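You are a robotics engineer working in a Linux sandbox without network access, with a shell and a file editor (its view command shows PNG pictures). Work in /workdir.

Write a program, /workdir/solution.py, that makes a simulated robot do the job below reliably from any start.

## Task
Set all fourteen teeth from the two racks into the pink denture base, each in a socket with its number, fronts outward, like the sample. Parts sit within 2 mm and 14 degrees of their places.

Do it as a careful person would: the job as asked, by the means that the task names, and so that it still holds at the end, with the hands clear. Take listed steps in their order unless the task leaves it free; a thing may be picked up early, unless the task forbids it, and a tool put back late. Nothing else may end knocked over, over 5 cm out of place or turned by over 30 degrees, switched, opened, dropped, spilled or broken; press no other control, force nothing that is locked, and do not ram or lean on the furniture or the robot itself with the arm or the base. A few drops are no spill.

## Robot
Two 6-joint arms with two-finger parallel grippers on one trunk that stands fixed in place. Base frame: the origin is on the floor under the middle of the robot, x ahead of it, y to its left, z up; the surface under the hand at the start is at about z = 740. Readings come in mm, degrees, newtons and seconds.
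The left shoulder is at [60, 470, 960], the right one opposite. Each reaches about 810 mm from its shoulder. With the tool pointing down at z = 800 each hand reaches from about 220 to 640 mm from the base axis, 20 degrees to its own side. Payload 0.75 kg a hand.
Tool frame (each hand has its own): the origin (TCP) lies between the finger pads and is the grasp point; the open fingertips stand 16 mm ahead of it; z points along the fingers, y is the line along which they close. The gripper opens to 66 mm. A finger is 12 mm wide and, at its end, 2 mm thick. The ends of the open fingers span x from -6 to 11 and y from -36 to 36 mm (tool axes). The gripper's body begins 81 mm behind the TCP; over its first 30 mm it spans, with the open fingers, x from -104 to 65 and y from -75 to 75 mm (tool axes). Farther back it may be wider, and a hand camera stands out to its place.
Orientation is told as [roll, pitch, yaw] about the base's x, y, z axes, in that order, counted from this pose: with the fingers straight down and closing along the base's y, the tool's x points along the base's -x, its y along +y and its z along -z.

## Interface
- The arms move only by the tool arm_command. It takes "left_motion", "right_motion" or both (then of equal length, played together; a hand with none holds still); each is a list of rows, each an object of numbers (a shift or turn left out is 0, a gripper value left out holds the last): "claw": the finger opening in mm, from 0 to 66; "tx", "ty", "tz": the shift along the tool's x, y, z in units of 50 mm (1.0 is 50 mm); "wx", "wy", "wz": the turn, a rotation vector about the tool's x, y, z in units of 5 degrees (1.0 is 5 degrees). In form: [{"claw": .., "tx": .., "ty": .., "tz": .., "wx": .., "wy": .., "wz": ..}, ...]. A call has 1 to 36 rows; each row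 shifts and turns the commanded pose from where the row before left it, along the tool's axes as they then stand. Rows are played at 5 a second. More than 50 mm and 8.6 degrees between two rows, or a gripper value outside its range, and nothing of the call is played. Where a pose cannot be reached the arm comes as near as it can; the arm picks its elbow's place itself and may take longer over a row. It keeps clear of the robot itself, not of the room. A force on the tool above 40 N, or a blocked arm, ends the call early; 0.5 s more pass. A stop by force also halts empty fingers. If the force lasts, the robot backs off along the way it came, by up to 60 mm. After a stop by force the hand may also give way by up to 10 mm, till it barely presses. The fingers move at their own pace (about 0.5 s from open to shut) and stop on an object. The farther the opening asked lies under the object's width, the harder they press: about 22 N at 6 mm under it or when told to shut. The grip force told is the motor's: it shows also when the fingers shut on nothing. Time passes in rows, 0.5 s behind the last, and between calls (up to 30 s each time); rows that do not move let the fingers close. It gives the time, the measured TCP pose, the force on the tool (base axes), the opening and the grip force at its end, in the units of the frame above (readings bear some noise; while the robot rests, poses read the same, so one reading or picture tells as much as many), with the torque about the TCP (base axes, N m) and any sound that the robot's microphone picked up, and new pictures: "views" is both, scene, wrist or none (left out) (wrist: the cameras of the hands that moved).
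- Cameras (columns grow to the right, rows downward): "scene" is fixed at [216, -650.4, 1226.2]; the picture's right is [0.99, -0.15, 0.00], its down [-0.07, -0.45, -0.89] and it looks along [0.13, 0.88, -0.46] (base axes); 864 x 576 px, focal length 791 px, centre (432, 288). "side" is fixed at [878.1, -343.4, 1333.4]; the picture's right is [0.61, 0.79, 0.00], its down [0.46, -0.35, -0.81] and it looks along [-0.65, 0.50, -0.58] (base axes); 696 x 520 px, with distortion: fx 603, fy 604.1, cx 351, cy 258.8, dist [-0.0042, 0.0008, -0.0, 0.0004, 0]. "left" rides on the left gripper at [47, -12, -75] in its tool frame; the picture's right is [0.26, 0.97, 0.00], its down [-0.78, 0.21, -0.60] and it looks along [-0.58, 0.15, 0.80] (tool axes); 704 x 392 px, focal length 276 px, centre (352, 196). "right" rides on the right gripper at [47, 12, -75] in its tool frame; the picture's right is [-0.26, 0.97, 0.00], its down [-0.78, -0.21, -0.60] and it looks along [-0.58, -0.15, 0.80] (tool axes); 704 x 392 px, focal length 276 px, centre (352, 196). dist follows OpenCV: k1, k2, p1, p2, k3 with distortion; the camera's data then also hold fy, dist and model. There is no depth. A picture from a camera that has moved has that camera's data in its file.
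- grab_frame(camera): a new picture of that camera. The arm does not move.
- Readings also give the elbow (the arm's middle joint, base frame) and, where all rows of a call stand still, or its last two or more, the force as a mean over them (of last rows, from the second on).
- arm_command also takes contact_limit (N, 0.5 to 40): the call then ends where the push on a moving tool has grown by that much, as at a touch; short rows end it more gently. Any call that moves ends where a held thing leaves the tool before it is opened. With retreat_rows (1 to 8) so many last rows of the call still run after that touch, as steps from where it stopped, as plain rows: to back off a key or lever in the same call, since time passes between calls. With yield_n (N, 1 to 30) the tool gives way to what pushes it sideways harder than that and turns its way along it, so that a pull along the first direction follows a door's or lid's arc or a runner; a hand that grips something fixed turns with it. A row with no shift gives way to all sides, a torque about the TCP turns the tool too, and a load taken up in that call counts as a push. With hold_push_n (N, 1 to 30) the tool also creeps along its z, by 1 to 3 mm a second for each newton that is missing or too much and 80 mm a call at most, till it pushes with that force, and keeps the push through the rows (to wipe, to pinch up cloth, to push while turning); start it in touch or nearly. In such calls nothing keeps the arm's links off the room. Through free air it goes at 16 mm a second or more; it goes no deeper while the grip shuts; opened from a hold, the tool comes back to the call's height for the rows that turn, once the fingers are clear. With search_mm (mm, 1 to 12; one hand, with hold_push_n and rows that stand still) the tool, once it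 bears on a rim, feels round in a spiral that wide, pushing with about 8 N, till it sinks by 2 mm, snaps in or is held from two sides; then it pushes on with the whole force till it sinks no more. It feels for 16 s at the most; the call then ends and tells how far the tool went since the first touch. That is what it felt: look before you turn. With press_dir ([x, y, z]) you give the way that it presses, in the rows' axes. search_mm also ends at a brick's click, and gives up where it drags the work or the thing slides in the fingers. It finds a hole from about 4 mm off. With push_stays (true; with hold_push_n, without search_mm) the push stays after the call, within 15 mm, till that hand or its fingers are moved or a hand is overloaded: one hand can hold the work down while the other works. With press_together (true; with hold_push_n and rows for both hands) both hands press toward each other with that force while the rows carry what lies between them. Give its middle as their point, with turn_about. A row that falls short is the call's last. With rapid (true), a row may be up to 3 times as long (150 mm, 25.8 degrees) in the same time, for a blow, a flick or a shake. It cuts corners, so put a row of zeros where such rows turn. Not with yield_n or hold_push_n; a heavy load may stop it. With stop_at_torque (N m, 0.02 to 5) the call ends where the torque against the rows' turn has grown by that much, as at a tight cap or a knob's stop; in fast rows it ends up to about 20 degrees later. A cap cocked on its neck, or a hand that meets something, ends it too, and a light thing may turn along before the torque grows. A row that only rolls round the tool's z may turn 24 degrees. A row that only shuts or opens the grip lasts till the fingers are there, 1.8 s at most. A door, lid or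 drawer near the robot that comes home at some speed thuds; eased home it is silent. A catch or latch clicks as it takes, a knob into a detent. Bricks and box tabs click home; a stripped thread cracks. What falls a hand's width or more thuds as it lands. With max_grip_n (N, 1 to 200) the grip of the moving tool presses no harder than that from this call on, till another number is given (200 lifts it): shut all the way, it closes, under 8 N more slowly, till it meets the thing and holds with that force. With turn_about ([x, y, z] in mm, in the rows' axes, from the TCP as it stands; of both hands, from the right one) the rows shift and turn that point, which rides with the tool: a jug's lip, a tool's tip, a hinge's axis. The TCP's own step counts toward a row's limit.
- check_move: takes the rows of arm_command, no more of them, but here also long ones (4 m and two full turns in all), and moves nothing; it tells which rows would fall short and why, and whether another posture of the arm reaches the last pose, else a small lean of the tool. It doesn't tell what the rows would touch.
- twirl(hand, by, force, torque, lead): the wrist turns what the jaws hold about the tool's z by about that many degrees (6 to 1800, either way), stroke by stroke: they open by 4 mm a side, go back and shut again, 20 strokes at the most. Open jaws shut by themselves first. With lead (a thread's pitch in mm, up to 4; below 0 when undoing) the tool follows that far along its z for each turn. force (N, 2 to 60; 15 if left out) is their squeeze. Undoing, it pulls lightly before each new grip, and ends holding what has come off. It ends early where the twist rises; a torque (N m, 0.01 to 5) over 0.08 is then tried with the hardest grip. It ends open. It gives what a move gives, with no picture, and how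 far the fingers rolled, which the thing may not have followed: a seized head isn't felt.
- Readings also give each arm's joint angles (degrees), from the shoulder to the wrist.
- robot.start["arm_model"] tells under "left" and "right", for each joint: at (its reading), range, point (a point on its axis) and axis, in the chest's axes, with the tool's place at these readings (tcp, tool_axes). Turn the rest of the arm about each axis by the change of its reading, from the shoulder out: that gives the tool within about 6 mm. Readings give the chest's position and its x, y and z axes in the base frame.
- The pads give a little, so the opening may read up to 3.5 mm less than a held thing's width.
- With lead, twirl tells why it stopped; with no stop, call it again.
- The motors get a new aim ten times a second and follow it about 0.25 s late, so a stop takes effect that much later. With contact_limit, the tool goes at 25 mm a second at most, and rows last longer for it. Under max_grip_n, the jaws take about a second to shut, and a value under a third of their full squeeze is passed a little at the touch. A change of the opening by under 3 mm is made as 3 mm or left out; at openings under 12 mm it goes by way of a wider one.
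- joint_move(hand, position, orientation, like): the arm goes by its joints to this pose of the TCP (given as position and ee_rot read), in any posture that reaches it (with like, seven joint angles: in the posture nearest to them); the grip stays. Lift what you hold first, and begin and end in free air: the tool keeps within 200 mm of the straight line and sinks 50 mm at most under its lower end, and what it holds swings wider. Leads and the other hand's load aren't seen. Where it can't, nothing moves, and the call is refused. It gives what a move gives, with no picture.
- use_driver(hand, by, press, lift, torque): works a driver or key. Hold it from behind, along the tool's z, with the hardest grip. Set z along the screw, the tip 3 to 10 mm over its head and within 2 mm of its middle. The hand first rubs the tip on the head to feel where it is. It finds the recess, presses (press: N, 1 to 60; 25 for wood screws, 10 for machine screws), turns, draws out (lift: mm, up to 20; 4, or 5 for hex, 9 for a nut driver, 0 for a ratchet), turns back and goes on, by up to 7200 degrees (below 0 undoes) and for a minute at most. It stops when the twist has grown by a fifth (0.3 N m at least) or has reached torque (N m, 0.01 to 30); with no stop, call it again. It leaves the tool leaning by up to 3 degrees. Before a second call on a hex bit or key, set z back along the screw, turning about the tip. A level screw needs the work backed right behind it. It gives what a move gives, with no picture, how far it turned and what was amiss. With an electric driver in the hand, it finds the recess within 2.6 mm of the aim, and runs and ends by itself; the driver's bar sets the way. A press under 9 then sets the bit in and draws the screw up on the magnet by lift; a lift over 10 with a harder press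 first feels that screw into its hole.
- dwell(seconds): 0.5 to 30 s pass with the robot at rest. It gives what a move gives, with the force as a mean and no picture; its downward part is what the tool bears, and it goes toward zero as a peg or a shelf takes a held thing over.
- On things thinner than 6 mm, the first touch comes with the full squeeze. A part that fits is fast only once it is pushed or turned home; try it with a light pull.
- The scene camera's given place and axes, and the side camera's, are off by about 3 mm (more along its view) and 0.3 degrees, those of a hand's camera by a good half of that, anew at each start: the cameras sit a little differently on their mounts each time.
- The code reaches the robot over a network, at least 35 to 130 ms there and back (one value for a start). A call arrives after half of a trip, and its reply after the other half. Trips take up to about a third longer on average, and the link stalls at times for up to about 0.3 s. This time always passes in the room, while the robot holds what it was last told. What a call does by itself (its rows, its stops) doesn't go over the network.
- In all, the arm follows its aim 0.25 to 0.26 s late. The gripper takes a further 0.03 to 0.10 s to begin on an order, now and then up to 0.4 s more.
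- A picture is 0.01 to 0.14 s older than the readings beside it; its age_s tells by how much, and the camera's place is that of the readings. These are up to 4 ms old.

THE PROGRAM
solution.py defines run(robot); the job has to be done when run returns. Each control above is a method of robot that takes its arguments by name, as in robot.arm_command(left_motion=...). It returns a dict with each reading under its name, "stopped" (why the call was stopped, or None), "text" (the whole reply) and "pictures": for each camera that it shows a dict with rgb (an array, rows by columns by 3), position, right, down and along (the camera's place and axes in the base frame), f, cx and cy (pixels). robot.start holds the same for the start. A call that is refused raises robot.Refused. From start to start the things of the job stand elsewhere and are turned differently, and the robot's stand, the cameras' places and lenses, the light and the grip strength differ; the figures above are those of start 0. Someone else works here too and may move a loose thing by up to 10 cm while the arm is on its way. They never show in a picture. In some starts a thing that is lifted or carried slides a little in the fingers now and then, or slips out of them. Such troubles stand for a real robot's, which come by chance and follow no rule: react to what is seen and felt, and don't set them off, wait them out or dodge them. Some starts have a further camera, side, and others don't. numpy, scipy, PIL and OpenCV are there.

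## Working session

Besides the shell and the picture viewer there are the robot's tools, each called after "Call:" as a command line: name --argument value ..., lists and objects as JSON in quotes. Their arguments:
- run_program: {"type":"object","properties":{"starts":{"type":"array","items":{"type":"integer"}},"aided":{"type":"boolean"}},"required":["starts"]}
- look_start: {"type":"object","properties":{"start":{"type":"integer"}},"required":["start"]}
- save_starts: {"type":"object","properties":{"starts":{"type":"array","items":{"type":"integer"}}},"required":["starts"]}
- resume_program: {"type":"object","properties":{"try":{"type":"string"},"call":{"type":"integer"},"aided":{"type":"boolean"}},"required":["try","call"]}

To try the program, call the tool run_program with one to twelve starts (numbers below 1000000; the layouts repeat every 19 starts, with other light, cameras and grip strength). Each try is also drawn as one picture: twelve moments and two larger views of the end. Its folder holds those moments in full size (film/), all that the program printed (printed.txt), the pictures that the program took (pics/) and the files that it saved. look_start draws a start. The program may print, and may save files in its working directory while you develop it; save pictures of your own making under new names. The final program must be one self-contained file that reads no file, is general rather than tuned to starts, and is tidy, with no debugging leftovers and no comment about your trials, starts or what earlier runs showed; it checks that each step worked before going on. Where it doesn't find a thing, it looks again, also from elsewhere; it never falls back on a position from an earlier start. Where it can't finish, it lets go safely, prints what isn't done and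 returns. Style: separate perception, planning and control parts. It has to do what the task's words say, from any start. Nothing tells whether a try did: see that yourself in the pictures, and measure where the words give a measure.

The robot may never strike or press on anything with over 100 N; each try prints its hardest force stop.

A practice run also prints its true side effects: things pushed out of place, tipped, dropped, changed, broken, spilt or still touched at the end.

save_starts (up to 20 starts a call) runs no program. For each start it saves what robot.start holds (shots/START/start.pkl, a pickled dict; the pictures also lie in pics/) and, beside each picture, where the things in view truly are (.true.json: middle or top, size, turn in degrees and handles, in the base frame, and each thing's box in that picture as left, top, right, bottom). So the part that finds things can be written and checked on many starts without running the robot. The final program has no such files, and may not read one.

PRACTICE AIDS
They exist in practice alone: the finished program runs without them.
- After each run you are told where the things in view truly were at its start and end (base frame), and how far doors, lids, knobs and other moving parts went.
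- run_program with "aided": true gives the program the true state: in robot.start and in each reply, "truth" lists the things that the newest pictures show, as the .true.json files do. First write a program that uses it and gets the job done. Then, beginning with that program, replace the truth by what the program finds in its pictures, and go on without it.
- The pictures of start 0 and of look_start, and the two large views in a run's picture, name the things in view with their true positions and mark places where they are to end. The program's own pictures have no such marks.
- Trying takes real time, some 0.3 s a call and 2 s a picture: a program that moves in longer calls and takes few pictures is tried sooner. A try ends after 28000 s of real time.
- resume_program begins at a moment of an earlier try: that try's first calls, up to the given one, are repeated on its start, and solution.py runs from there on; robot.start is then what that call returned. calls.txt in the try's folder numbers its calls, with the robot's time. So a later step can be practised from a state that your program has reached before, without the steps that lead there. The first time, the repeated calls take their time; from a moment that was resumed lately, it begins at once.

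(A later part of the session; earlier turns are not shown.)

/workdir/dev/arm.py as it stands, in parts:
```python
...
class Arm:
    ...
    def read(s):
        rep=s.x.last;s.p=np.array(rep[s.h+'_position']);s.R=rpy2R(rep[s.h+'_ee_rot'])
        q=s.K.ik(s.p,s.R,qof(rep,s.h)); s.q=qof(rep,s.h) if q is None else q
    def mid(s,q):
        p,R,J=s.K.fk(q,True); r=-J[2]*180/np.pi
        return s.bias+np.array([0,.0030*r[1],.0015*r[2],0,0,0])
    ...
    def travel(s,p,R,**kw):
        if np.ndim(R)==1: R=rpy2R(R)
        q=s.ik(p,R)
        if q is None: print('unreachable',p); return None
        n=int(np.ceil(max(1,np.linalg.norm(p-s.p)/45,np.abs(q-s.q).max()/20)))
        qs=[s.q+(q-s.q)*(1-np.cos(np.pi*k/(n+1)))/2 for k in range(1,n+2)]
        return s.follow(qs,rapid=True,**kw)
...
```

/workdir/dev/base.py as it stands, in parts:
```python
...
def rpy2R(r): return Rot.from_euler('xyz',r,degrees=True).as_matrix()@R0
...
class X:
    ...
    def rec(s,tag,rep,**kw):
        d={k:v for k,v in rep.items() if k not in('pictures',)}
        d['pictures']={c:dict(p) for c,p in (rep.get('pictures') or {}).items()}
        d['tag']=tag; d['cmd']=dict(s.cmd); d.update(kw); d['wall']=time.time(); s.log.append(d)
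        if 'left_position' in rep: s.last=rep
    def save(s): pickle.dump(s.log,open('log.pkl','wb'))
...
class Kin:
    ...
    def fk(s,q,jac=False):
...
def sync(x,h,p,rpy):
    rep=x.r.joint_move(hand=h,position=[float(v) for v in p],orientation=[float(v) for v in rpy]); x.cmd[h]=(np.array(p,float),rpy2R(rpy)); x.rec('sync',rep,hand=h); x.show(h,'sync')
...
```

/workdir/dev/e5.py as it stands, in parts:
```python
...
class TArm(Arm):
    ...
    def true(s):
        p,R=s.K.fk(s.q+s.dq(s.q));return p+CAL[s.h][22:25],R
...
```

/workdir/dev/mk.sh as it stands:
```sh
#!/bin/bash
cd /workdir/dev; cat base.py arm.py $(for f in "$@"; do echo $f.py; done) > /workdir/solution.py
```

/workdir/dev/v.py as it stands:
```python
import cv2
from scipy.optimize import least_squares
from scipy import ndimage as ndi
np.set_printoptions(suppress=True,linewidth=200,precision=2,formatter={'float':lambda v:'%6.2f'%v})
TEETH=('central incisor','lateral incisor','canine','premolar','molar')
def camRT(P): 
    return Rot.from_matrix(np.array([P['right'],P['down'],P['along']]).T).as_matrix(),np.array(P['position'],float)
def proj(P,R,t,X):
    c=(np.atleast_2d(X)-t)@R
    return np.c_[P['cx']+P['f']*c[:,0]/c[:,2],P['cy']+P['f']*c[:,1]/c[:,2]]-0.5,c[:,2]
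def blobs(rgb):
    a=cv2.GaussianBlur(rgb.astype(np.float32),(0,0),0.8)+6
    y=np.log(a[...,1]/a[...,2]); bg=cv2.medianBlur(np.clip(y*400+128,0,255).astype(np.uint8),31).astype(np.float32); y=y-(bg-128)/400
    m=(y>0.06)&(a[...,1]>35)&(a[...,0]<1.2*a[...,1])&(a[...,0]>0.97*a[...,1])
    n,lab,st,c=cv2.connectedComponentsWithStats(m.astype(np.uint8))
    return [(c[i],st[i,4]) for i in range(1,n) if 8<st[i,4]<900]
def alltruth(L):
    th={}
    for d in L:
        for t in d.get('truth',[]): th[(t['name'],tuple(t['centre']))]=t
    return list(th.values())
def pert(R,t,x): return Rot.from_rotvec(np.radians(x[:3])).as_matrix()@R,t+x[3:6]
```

Call:
run_program --starts '[0]' --aided true

```text
start 0: the program ran to its end; ended at 445 s after 337 calls; force stops 0; side effects: none; picture: runs/007_start0/film.png
truly, at the start (base frame, mm): pink denture base middle [324.0, 70.0, 772.0], turned -43.0 degrees; central incisor middle [329.0, -31.0, 749.0], turned 78.0 degrees; lateral incisor middle [514.0, -11.0, 748.0], turned -126.0 degrees; canine middle [606.0, 56.0, 749.0], turned 53.0 degrees; premolar middle [378.0, 210.0, 748.0], turned 68.0 degrees; premolar middle [376.0, 165.0, 748.0], turned 129.0 degrees; molar middle [492.0, 230.0, 748.0], turned -69.0 degrees; molar middle [561.0, 237.0, 748.0], turned 3.0 degrees; central incisor middle [420.0, 49.0, 749.0], turned -174.0 degrees; lateral incisor middle [461.0, -101.0, 748.0], turned 70.0 degrees; canine middle [503.0, 125.0, 749.0], turned 90.0 degrees; premolar middle [363.0, -132.0, 748.0], turned -72.0 degrees; premolar middle [472.0, 37.0, 748.0], turned -15.0 degrees; molar middle [429.0, 115.0, 748.0], turned 7.0 degrees; molar middle [472.0, -170.0, 748.0], turned -104.0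 degrees; dial middle [580.0, 310.0, 788.0], turned to 0.0 degrees (shut 0.0, open 355.0)
truly, at the end (base frame, mm): pink denture base middle [324.0, 70.0, 772.0], turned -43.0 degrees; central incisor middle [329.0, -31.0, 749.0], turned 78.0 degrees; lateral incisor middle [514.0, -11.0, 748.0], turned -126.0 degrees; canine middle [606.0, 56.0, 749.0], turned 53.0 degrees; premolar middle [515.0, -268.0, 742.0], turned 111.0 degrees; premolar middle [388.0, 162.0, 743.0], turned -162.0 degrees; molar middle [495.0, 230.0, 745.0], turned -37.0 degrees; molar middle [608.0, 148.0, 744.0], turned -73.0 degrees; central incisor middle [419.0, 59.0, 743.0], turned -177.0 degrees; lateral incisor middle [474.0, -101.0, 743.0], turned 55.0 degrees; canine middle [515.0, 126.0, 743.0], turned 95.0 degrees; premolar middle [364.0, -131.0, 748.0], turned -73.0 degrees; premolar middle [472.0, 37.0, 748.0], turned -15.0 degrees; molar middle [429.0, 115.0, 748.0], turned 7.0 degrees; molar middle [472.0, -170.0, 748.0], turned -105.0 degrees; sample denture middle [408.0, -275.0, 760.0], turned -90.0 degrees
truly, parts that move: dial turns from 0 (shut) to 355 (open) degrees: 0 at the start, 0 to 0 on the way, 0 at the end; kitchen scale tare button slides from 0 (shut) to 2 (open) mm: -0 at the start, -0 to -0 on the way, -0 at the end
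```

```bash
cd /workdir/runs/007_start0; cat out.txt | cut -c1-150 | head -150; ls pics | wc -l
```

```text
1 sync t1.6 left cmd [330. 400. 950.] err [-0.9 -1.4 -7.1] rot [ 0.5  1.8 -0. ] F [7.2, -2.8, 0.7] w 66.0 0.1 
2 sync t3.7 right cmd [ 330. -400.  950.] err [-0.1  0.4 -6. ] rot [-0.5  1.4  0. ] F [8.3, 2.8, 1.3] w 66.0 0.2 
3 sync t8.5 right cmd [260.  -80.5 900. ] err [ 1.8  0.1 -2. ] rot [-0.2  0.2 -0.1] F [1.6, 2.4, 3.2] w 0.0 15.2 
[ 64.91105024  28.3474978  143.08851059   5.1313671  -81.17240425
 -90.71181522]
show [395.39313054  55.18335915 895.89169019]
7 central incisor yaw 6.000000000000014 -174.0
  fine [-0.4  1.7  1.2] [ 0.2  0.  -0.2]
  fine [-0.1  0.8  0.9] [0.1 0.  0.1]
  fine [ 0.9 -0.5  1.6] [-0.2 -0.2 -0.1]
  fine [ 0.8 -0.6  1.1] [-0.2 -0.2 -0.2]
  fine [ 0.6 -0.5  1. ] [-0.1 -0.2 -0.2]
  fine [-1.2  0.4 -0. ] [0.  0.2 0. ]
grip 3.4 21.9 [-1.1  0.4 -4.9]
  fine [ 0.  -0.1  1.3] [-0.2 -0.3  0. ]
  fine [ 0.1 -0.2  1.5] [ 0.1 -0.1 -0. ]
9 canine yaw -90.0 90.0
  fine [ 1.3 -0.   1.8] [ 0.  -0.2  0.1]
  fine [-0.1 -0.  -1.2] [-0.1 -0.  -0.4]
  fine [ 1.6 -0.2  1.7] [-0.2 -0.4  0. ]
  fine [0.8 0.5 0.4] [-0.1 -0.2  0. ]
  fine [0.7 0.2 1.9] [ 0.  -0.1  0. ]
  fine [0.6 0.1 0.8] [-0.1 -0.1  0. ]
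grip 3.8 22.0 [ 0.6  0.1 -4.2]
  fine [ 0.6 -0.8  1.9] [-0.1 -0.1  0.2]
  fine [ 1.1 -1.1  1.6] [-0.2 -0.3  0.2]
3 premolar yaw -112.0 68.0
  fine [ 1.1  0.1 -0.3] [-0.1 -0.   0. ]
  fine [0.5 1.  1.2] [-0.  -0.1  0. ]
  fine [ 1.  -0.1 -0.3] [0.2 0.1 0. ]
  fine [ 1.4 -1.5  1.4] [-0.3 -0.2  0.1]
  fine [0.6 0.5 0.1] [-0.  -0.1  0. ]
grip 7.2 21.8 [ 0.7  1.  -4.9]
STOP stopped in row 4 (left hand): the held thing left the tool; the commanded pose is now the measured one []
  fine [7.6 1.2 4.1] [-0.4 -0.8 -1.3]
  fine [5.7 1.8 3.4] [-0.3 -0.4 -1. ]
4 premolar yaw -50.999999999999964 129.0
  fine [5.  1.5 4.8] [-0.4 -0.6 -1.2]
  fine [4.6 2.1 3.5] [-0.4 -0.5 -0.6]
  fine [5.8 2.3 4.6] [-0.5 -0.7 -0.7]
  fine [5.7 2.3 4.4] [-0.5 -0.7 -0.7]
  fine [5.6 2.3 4.3] [-0.5 -0.7 -0.7]
  fine [5.3 2.3 4.1] [-0.4 -0.5 -0.7]
grip 0.0 17.4 [ 6.   1.7 -0.4]
  fine [6.  2.2 6.5] [-0.5 -0.5 -0.4]
  fine [5.8 3.2 4.9] [-0.4 -0.7 -0.8]
5 molar yaw -69.0 -69.0
  fine [4.9 2.4 5.6] [-0.3 -0.5 -1.1]
  fine [5.  2.2 5.4] [-0.3 -0.5 -1.1]
  fine [4.7 2.1 4.8] [-0.2 -0.3 -1.1]
  fine [4.8 2.1 4.7] [-0.2 -0.3 -1.1]
  fine [4.8 2.  4.6] [-0.3 -0.4 -1.1]
  fine [4.8 2.  4.5] [-0.3 -0.4 -1.1]
grip 0.0 17.1 [ 6.1  2.6 -0.3]
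  fine [ 7.2 -0.6  6.4] [-0.5 -0.7 -1.1]
  fine [7.3 0.9 5.7] [-0.4 -0.7 -1.1]
6 molar yaw 3.0 3.0
  fine [5.6 1.7 3.7] [-0.2 -0.3 -0.9]
  fine [5.9 1.5 4.2] [-0.3 -0.4 -0.9]
  fine [7.4 1.5 6. ] [-0.2 -0.6 -1. ]
  fine [9.3 0.4 9.1] [-0.4 -0.9 -1. ]
  fine [8.5 0.8 6.4] [-0.4 -0.9 -1. ]
  fine [8.9 0.3 7.7] [-0.5 -1.  -1. ]
grip 0.0 16.9 [ 8.5 -0.2  3. ]
  fine [ 7.6 -1.8  8.4] [-0.4 -0.6 -1. ]
  fine [ 8.5 -0.5  8.2] [-0.5 -0.7 -1. ]
236 sync t309.3 right cmd [ 330. -400.  950.] err [ -4.    0.1 -10.8] rot [-0.3  2.1  0.5] F [-0.6, 1.4, -4.6] w 0.0 15.1 
237 sync t313.9 left cmd [260.   80.5 900. ] err [ 1.  -0.6 -1.8] rot [0.4 0.5 0.1] F [1.9, -2.2, 4.2] w 0.0 16.8 
[ 65.12718525  28.01958151 143.1613069    5.34112001 -80.61978103
 -90.67102716]
show [381.60837532 -64.07254353 902.96954659]
8 lateral incisor yaw 70.0 70.0
  fine [0.9 1.  0.6] [ 0.3 -0.1  0. ]
  fine [-0.7 -2.  -1.8] [-0.4  0.2  0.1]
  fine [ 0.8 -0.4  0.5] [-0.2 -0.1  0.1]
  fine [0.8 0.1 0.7] [-0.1 -0.1  0.1]
  fine [0.7 0.3 0.6] [ 0.  -0.1  0.1]
  fine [ 0.4 -0.  -0.1] [ 0.  -0.1 -0.3]
grip 0.0 17.6 [2.3 1.5 1.4]
  fine [-0.4 -0.4 -0.9] [-0.1  0.1 -0.1]
  fine [ 0.  -0.1 -0.7] [-0.  -0.1  0. ]
10 premolar yaw 108.0 -72.0
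  fine [-0.9  0.1 -0.3] [ 0.1  0.2 -0.1]
  fine [0.5 0.2 1.2] [-0.   0.3 -0.1]
  fine [0.8 0.3 0.1] [ 0.1 -0.  -0.1]
  fine [ 0.5 -0.2  0. ] [-0.1  0.   0.1]
grip 7.2 22.0 [ 0.1 -0.1 -4.4]
  fine [ 0.2 -0.   0.3] [ 0.1  0.3 -0.1]
13 molar yaw 76.0 -104.0
  fine [-0.5 -0.1  0.4] [-0.   0.2 -0.2]
  fine [-0.   0.   0.7] [ 0.   0.2 -0.2]
  fine [-0.1  0.3 -0.4] [0.1 0.  0.2]
grip 8.9 21.3 [-0.1  0.3 -5.4]
  fine [-0.6  0.5  0.2] [-0.1  0.  -0.5]
335 sync t445.3 left cmd [330. 400. 950.] err [ -3.4  -0.1 -10.8] rot [ 0.4  2.  -0.4] F [0.8, -0.5, -6.1] w 0.0 17.5 
wall 447.9776678085327
276
```

View /workdir/runs/007_start0/film.png

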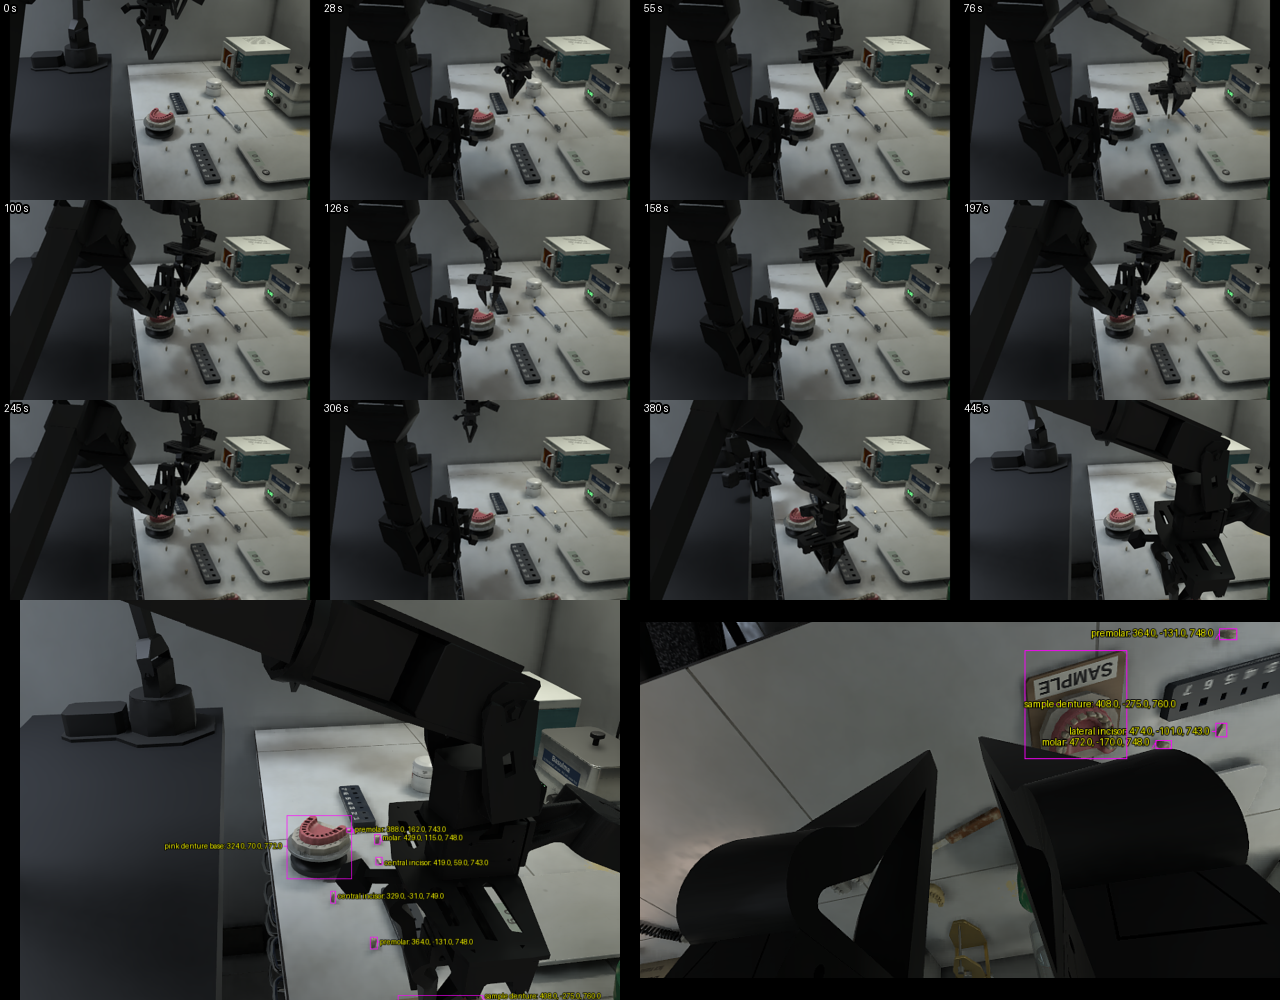

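```bash
cd /workdir; cat > dev/b1.py <<'E'
exec(open('dev/base.py').read());import cv2
L=pickle.load(open('runs/007_start0/log.pkl','rb'))
for i,d in enumerate(L):
    if d['tag'].startswith('show') and L[i-2]['tag']!=d['tag']: print(i,d['tag'])
    if d.get('stopped'): print(i,d['tag'],d['stopped'],d['left_width'],d['left_position'],L[i-1]['left_width'] if 'left_width' in L[i-1] else '')
def g(im,gain=2.0): return np.clip((im/255.*gain)**.8*255,0,255).astype(np.uint8)
ims=[next(list(d['pictures'].values())[0]['rgb'] for d in L if d['tag']==t) for t in('show7','show9','show10','show13')]
cv2.imwrite('out/a.png',g(np.vstack([np.hstack(ims[:2]),np.hstack(ims[2:])]))[...,::-1])
E
python3 dev/b1.py
```

```text
21 show7
64 show9
106 show3
119 roll stopped in row 4 (left hand): the held thing left the tool; the commanded pose is now the measured one 0.0 [398.0, 56.4, 912.7] 
149 show4
178 show5
221 show6
255 show8
296 show10
321 show13
```

View /workdir/out/a.png

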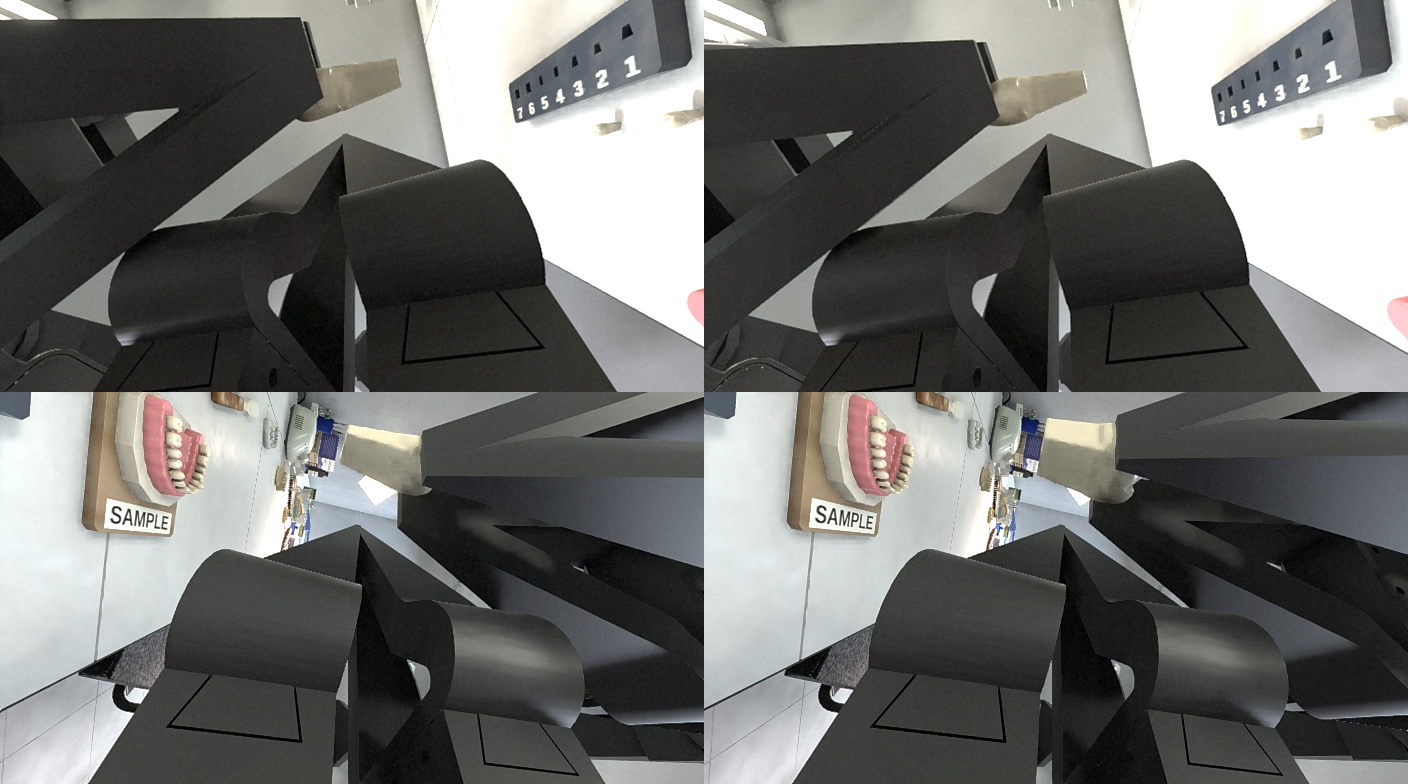

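```bash
cd /workdir; cat > dev/b1.py <<'E'
exec(open('dev/base.py').read());import cv2
L=pickle.load(open('runs/007_start0/log.pkl','rb'))
def g(im,gain=1.7): return np.clip((im/255.*gain)**.7*255,0,255).astype(np.uint8)
rows=[]
for t in('show7','show9','show3'):
    ims=[np.rot90(list(d['pictures'].values())[0]['rgb'][0:150,255:415],-1) for d in L if d['tag']==t]
    ims=ims[:11]+[ims[0]*0]
    rows+=[np.hstack(ims[:6]),np.hstack(ims[6:])]
im=np.vstack(rows);cv2.imwrite('out/a.png',cv2.resize(g(im),None,fx=1.7,fy=1.7,interpolation=cv2.INTER_CUBIC)[...,::-1])
E
python3 dev/b1.py
```

```text
(no output)
```

View /workdir/out/a.png

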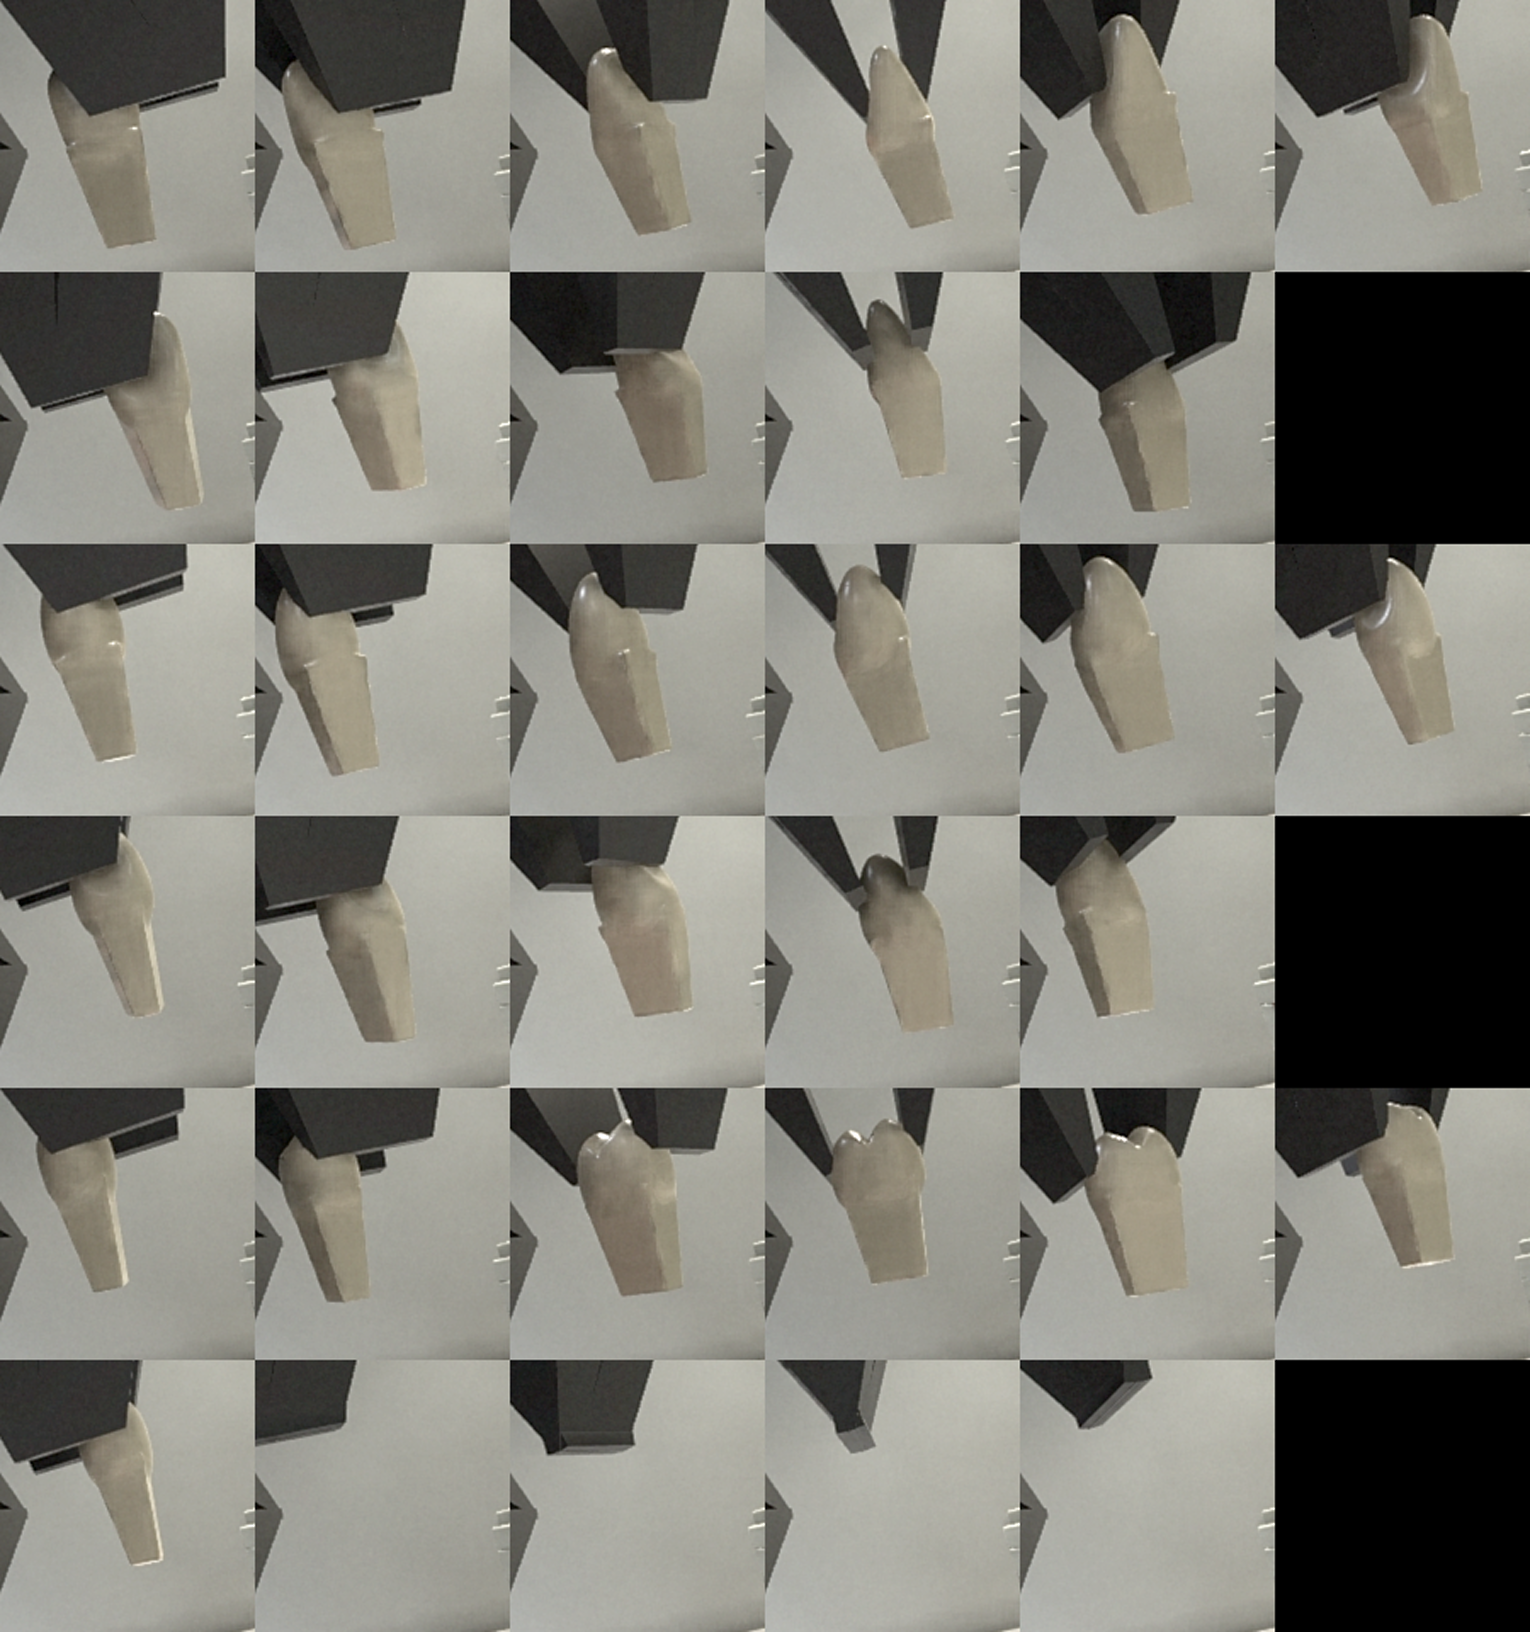

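```bash
cd /workdir; cat > dev/b1.py <<'E'
exec(open('dev/base.py').read());import cv2
L=pickle.load(open('runs/007_start0/log.pkl','rb'))
def g(im,gain=1.2): return np.clip((im/255.*gain)**.8*255,0,255).astype(np.uint8)
rows=[]
for t in('show10','show13'):
    ims=[np.rot90(list(d['pictures'].values())[0]['rgb'][0:150,310:470],1) for d in L if d['tag']==t]
    rows+=[np.hstack(ims[:4])]
im=np.vstack(rows);a=cv2.resize(g(im),None,fx=2.4,fy=2.4,interpolation=cv2.INTER_CUBIC)
ims=[]
for i,d in enumerate(L):
    if d['tag']=='grip' and d['i'] in(7,9,3,8,10,13):
        h=d['hand'];ims.append([L[i-1]['pictures'][h]['rgb'][125:205,312:392],L[i+1]['pictures'][h]['rgb'][125:205,312:392]])
b=np.vstack([np.hstack([m[k] for m in ims]) for k in(0,1)]);b=cv2.resize(g(b,1.5),None,fx=3,fy=3,interpolation=cv2.INTER_CUBIC)
cv2.imwrite('out/a.png',np.vstack([a,b])[...,::-1])
E
python3 dev/b1.py
```

```text
(no output)
```

View /workdir/out/a.png

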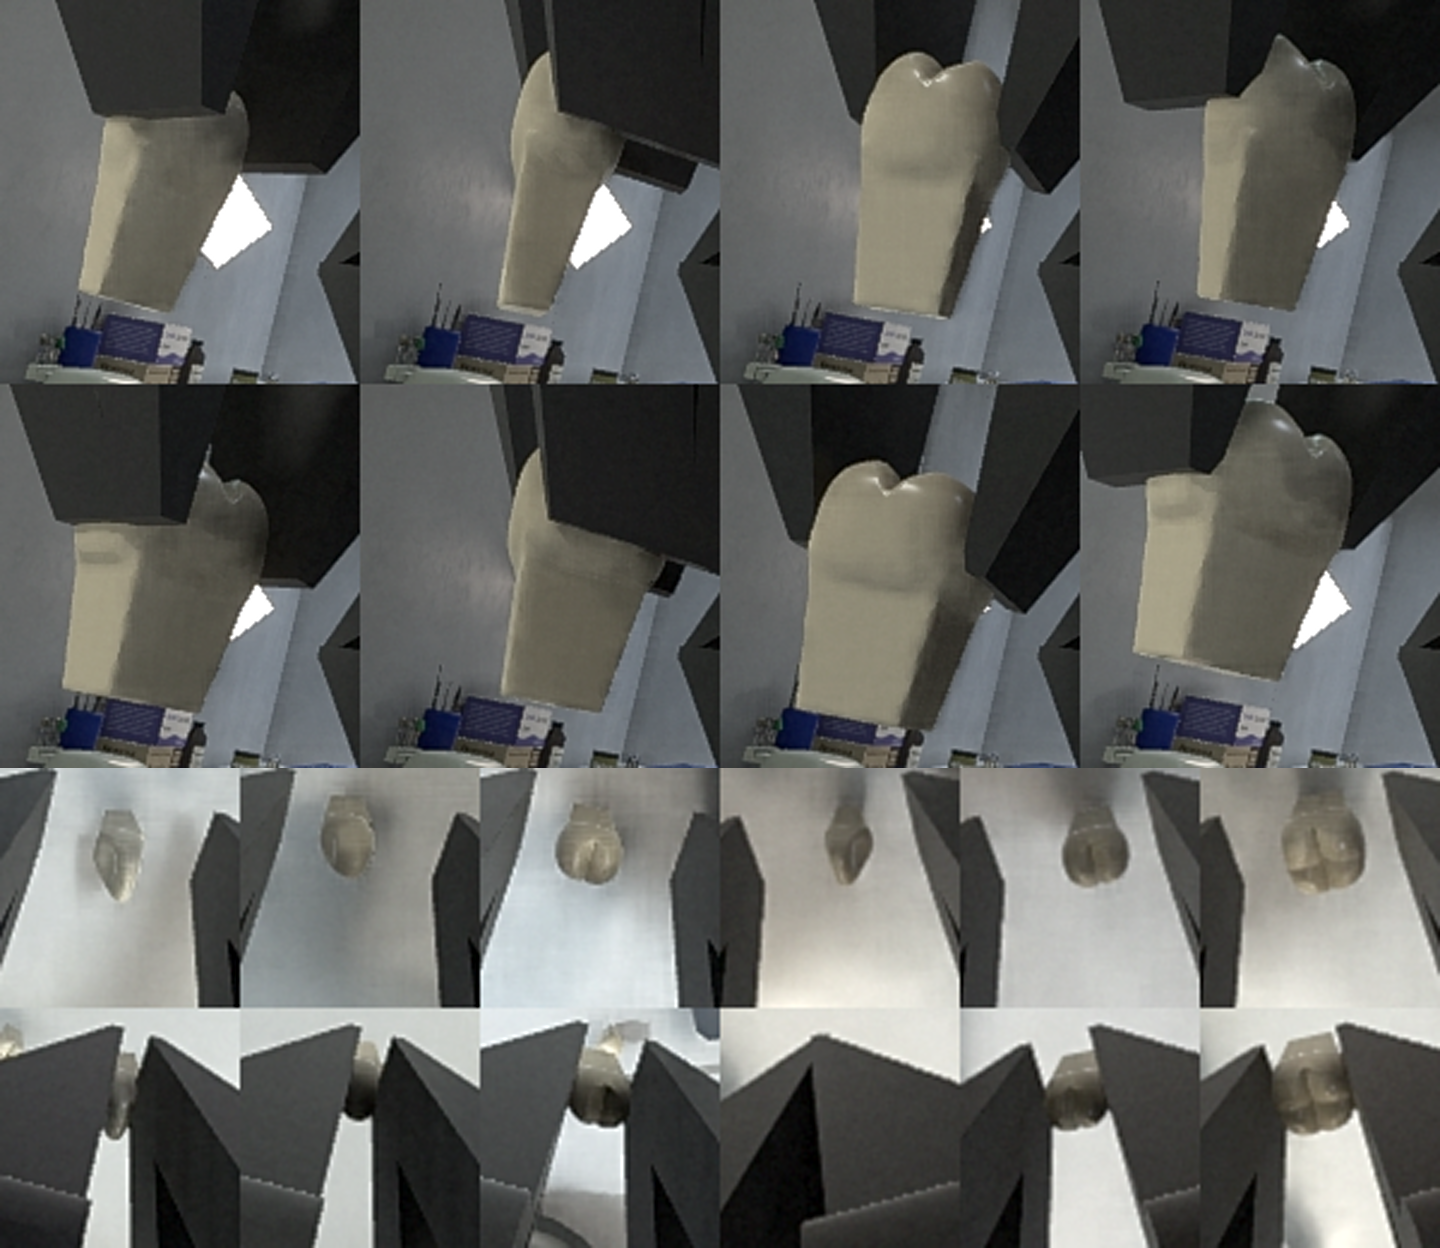

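```bash
cd /workdir; python3 -c "import mujoco" 2>&1 | tail -1; which gcc cc g++; cat > dev/b1.py <<'E'
exec(open('dev/base.py').read());import cv2
L=pickle.load(open('runs/005_start0/log.pkl','rb'))
def g(im,gain=1.2): return np.clip((im/255.*gain)**.8*255,0,255).astype(np.uint8)
print([(i,d['tag']) for i,d in enumerate(L) if d['pictures'] and d['tag']!='cal'])
B=[d for d in L if d['tag']=='base'];S=[d for d in L if d['tag']=='sample']
ims=[list(d['pictures'].values())[0]['rgb'][:260,150:550] for d in (B[0],B[5],S[0],S[len(S)//2])]
im=np.vstack([np.hstack(ims[:2]),np.hstack(ims[2:])])
cv2.imwrite('out/a.png',cv2.resize(g(im),None,fx=2,fy=2,interpolation=cv2.INTER_CUBIC)[...,::-1])
E
python3 dev/b1.py
```

```text
[(0, 'start'), (17, 'base'), (18, 'base'), (19, 'base'), (20, 'base'), (21, 'base'), (22, 'base'), (23, 'base'), (24, 'base'), (25, 'base'), (26, 'base'), (27, 'base'), (28, 'base'), (29, 'base'), (30, 'base'), (31, 'base'), (32, 'base'), (49, 'sample'), (50, 'sample'), (51, 'sample'), (52, 'sample'), (54, 'rack'), (55, 'rack')]which: no gcc in (/usr/local/sbin:/usr/local/bin:/usr/sbin:/usr/bin:/sbin:/bin)
which: no cc in (/usr/local/sbin:/usr/local/bin:/usr/sbin:/usr/bin:/sbin:/bin)
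which: no g++ in (/usr/local/sbin:/usr/local/bin:/usr/sbin:/usr/bin:/sbin:/bin)
```

View /workdir/out/a.png

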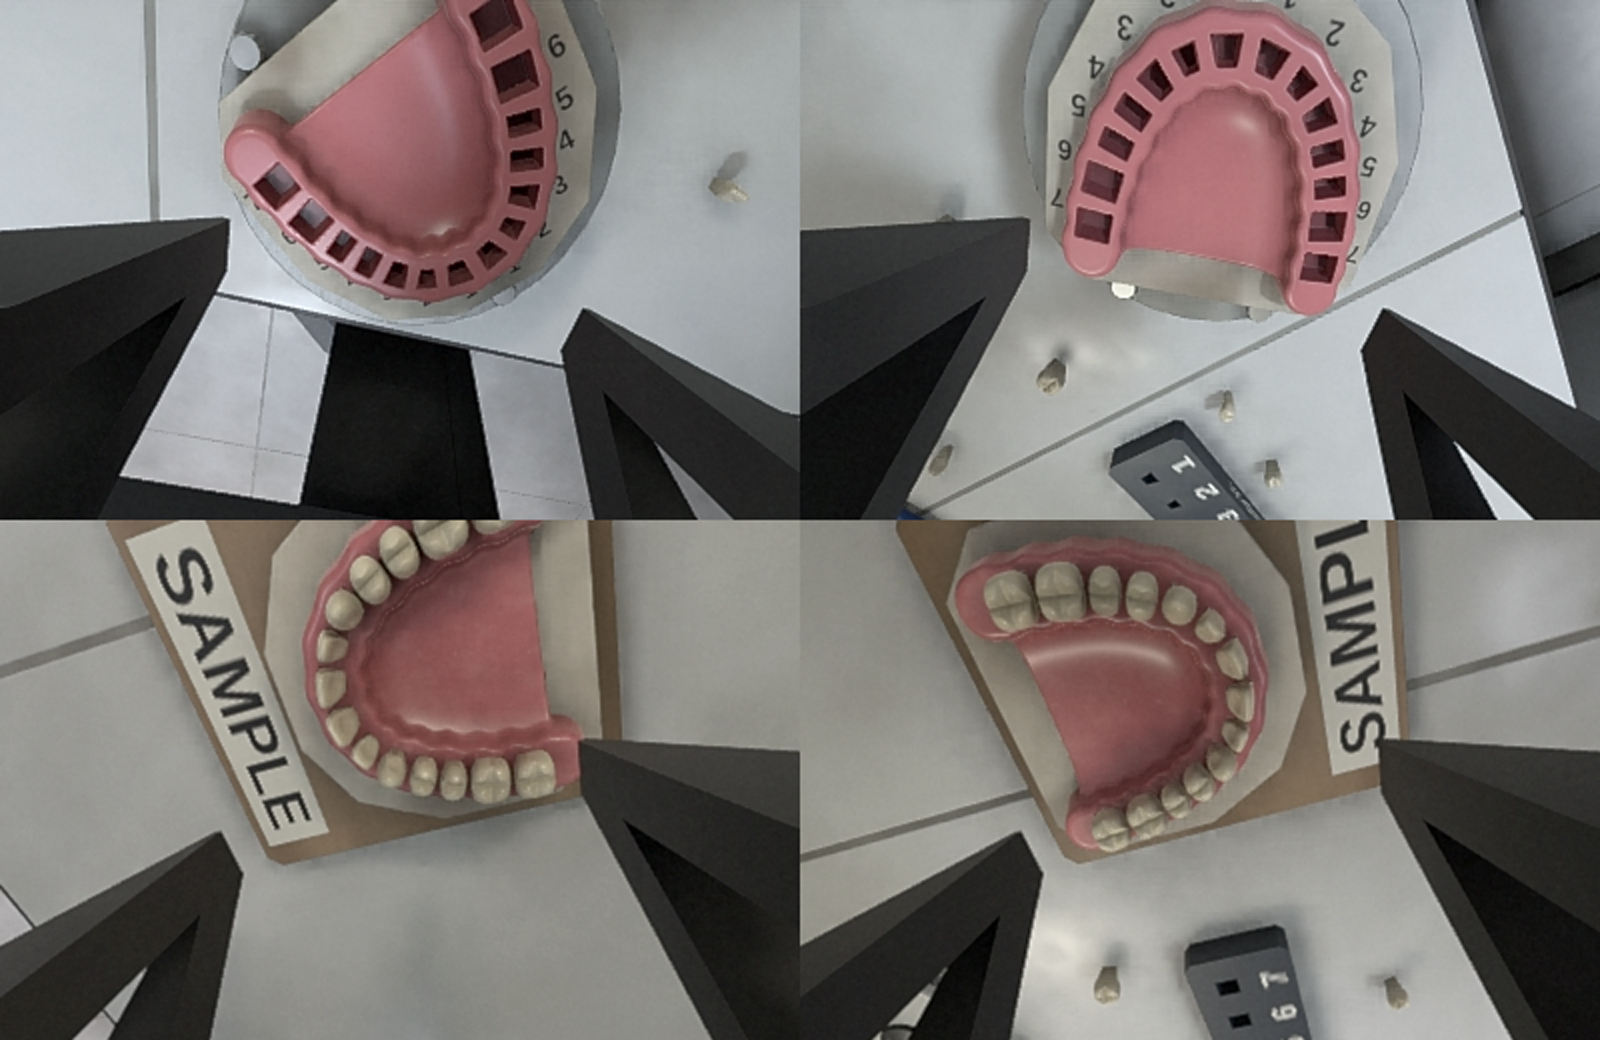

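```bash
cd /workdir; cat > dev/b2.py <<'E'
exec(open('dev/base.py').read());exec(open('dev/v.py').read());import json,glob
from scipy.optimize import linear_sum_assignment
S=np.array([[4.33,-23.79,11.79],[11.51,-20.85,33],[16.9,-15.87,51.12],[20.88,-9.47,63.46],[23.7,-2.74,70.93],[25.91,5.77,79.45],[27.14,15.98,85.64]])
KS=[0,1,2,3,3,4,4]
SH={'l':np.array([60,470,960.]),'r':np.array([60,-470,960.])}
lay={}
for s in range(19):
    th={}
    for f in glob.glob(f'shots/{s}/**/*.true.json',recursive=True):
        j=json.load(open(f));j=j if isinstance(j,list) else [v for v in j.values() if isinstance(v,list)][0]
        for t in j: th[(t['name'],tuple(t['centre']))]=t
    lay[s]=list(th.values())
pickle.dump(lay,open('out/lay.pkl','wb'))
def need(h,p,psi,th):
    z=np.stack([np.sin(th)*np.cos(psi),np.sin(th)*np.sin(psi),-np.cos(th)],-1)
    return (np.linalg.norm(p-216*z-SH[h],axis=-1)-598)
for name,step,tmax,slack,shift in(('fb,30,0',180,30,0,0),('fb,35,6',180,35,6,0),('xy,35,0',90,35,0,0),('xy,35,6',90,35,6,0),('any,35,0',15,35,0,0),('any,35,6',15,35,6,0),('any,35,10',15,35,10,0),('fb,35,6,sh',180,35,6,45),('xy,35,6,sh',90,35,6,45)):
    out=[]
    psi,th=np.meshgrid(np.radians(np.arange(0,360,step)),np.radians(np.arange(0,tmax+1,5)))
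    for s in range(19):
        b=[t for t in lay[s] if 'pink' in t['name']][0];T=[t for t in lay[s] if t['name'] in TEETH];a=np.radians(b['yaw']);Rb=np.array([[np.cos(a),-np.sin(a)],[np.sin(a),np.cos(a)]])
        c=np.array(b['centre'][:2]);d=SH['l'][:2]-c;c=c+d/np.linalg.norm(d)*shift
        So=[(KS[k],np.r_[c+Rb@[sg*x,y],815],a+np.radians(sg*an)) for sg in(1,-1) for k,(x,y,an) in enumerate(S)]
        C=np.full((len(T),14),1e4)
        for i,t in enumerate(T):
            for j,(k,p,an) in enumerate(So):
                if TEETH[k]!=t['name']: continue
                pl={h:need(h,p,psi+an,th)<slack*3.6 for h in SH};pk={h:need(h,np.r_[t['centre'][:2],752],psi+np.radians(t['yaw']),th)<slack*3.6 for h in SH}
                C[i,j]=0 if any((pl[h]&pk[h]).any() for h in SH) else 1 if any(pl[h].any() for h in SH) and any(pk[h].any() for h in SH) else 100
        r,c=linear_sum_assignment(C);out.append(int(C[r,c].sum()))
    print(name,out)
for s in range(19):
    print(s,sorted(int(min(np.linalg.norm(np.array(t['centre'][:2])-SH[h][:2]) for h in SH)) for t in lay[s] if t['name'] in TEETH)[-6:])
E
python3 dev/b2.py
```

```text
fb,30,0 [100, 2, 3, 105, 101, 103, 100, 0, 1, 2, 0, 101, 1, 1, 102, 1, 1, 301, 0]
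fb,35,6 [100, 0, 1, 104, 0, 2, 0, 0, 1, 1, 0, 0, 0, 0, 0, 1, 0, 102, 0]
xy,35,0 [0, 1, 0, 3, 0, 1, 0, 0, 0, 0, 0, 0, 0, 0, 0, 0, 0, 3, 0]
xy,35,6 [0, 0, 0, 3, 0, 1, 0, 0, 0, 0, 0, 0, 0, 0, 0, 0, 0, 2, 0]
any,35,0 [0, 0, 0, 3, 0, 0, 0, 0, 0, 0, 0, 0, 0, 0, 0, 0, 0, 3, 0]
any,35,6 [0, 0, 0, 2, 0, 0, 0, 0, 0, 0, 0, 0, 0, 0, 0, 0, 0, 2, 0]
any,35,10 [0, 0, 0, 2, 0, 0, 0, 0, 0, 0, 0, 0, 0, 0, 0, 0, 0, 1, 0]
fb,35,6,sh [100, 0, 1, 104, 0, 0, 0, 0, 1, 1, 0, 1, 0, 0, 0, 1, 0, 102, 0]
xy,35,6,sh [0, 0, 0, 3, 0, 0, 0, 0, 0, 0, 0, 0, 0, 0, 0, 0, 0, 2, 0]
0 [552, 553, 561, 597, 645, 685]
1 [527, 543, 566, 595, 625, 645]
2 [571, 591, 603, 615, 636, 688]
3 [586, 599, 612, 658, 692, 693]
4 [518, 554, 556, 564, 577, 613]
5 [566, 598, 622, 659, 688, 691]
6 [563, 579, 598, 599, 611, 674]
7 [500, 535, 570, 585, 592, 622]
8 [512, 513, 514, 516, 539, 564]
9 [513, 544, 551, 564, 573, 598]
10 [597, 606, 607, 609, 659, 671]
11 [560, 572, 597, 614, 640, 682]
12 [553, 564, 623, 631, 653, 701]
13 [490, 521, 535, 569, 606, 647]
14 [599, 611, 628, 639, 647, 663]
15 [556, 577, 592, 615, 628, 641]
16 [520, 553, 563, 589, 630, 688]
17 [530, 530, 561, 609, 697, 700]
18 [516, 520, 543, 553, 597, 625]
```

```bash
cd /workdir; cat > dev/e6.py <<'E'
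def run(robot):
    x=X(robot); t0=time.time();rng=np.random.default_rng(1)
    sys.stdout=open('out.txt','w');D=[]
    try:
        sync(x,'left',[330,400,950],[0,0,0]);sync(x,'right',[330,-400,950],[0,0,0])
        AA=[Arm(x,h) for h in('left','right')]
        for r,lean,side in((400,0,0),(520,0,0),(575,0,0),(640,25,0),(560,15,25)):
            for A,sg in zip(AA,(-1,1)):
                az=np.radians(25*sg);R=Rot.from_euler('z',az).as_matrix()@rpy2R([side,-lean,0])
                A.travel(np.r_[SH[A.h]+r*np.array([np.cos(az),np.sin(az)]),900],R);A.q00=A.q.copy()
            for k in range(50):
                a={};hold=1+k%2;rec=[]
                for A in AA:
                    A.read();q=A.q.copy();dq=rng.uniform(-1,1,6)*[.3,.4,.5,.6,.6,1.5]-.3*(q-A.q00)
                    m=rng.random(6)<(0.5 if k%5 else 0);m[2]&=k%3==0;dq*=m
                    c1=q+dq-A.mid(q)+np.sign(dq)*A.band;c2=q+dq-A.mid(q);rows=[]
                    for c in([c1]*(1+hold)+[c2] if k%10 else [None]):
                        if c is None: rows=[{'tx':0.}];break
                        p,R=A.K.fk(c);rows+=x.rows(A.h,p,R,n=1);x.cmd[A.h]=(p,R)
                    a[A.h+'_motion']=rows;rec.append(dict(h=A.h,r=r,q=q,dq=dq,hold=hold,k=k,p=A.p.copy(),mid=A.mid(q)))
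                x.rec('p',robot.arm_command(**a))
                for A,d in zip(AA,rec): A.read();d.update(q1=A.q.copy(),p1=A.p.copy(),t=x.last['time']);D.append(d)
    finally:
        pickle.dump(D,open('d.pkl','wb'));x.save(); print('wall',time.time()-t0); sys.stdout.flush()
E
dev/mk.sh e6
```

```text
(no output)
```

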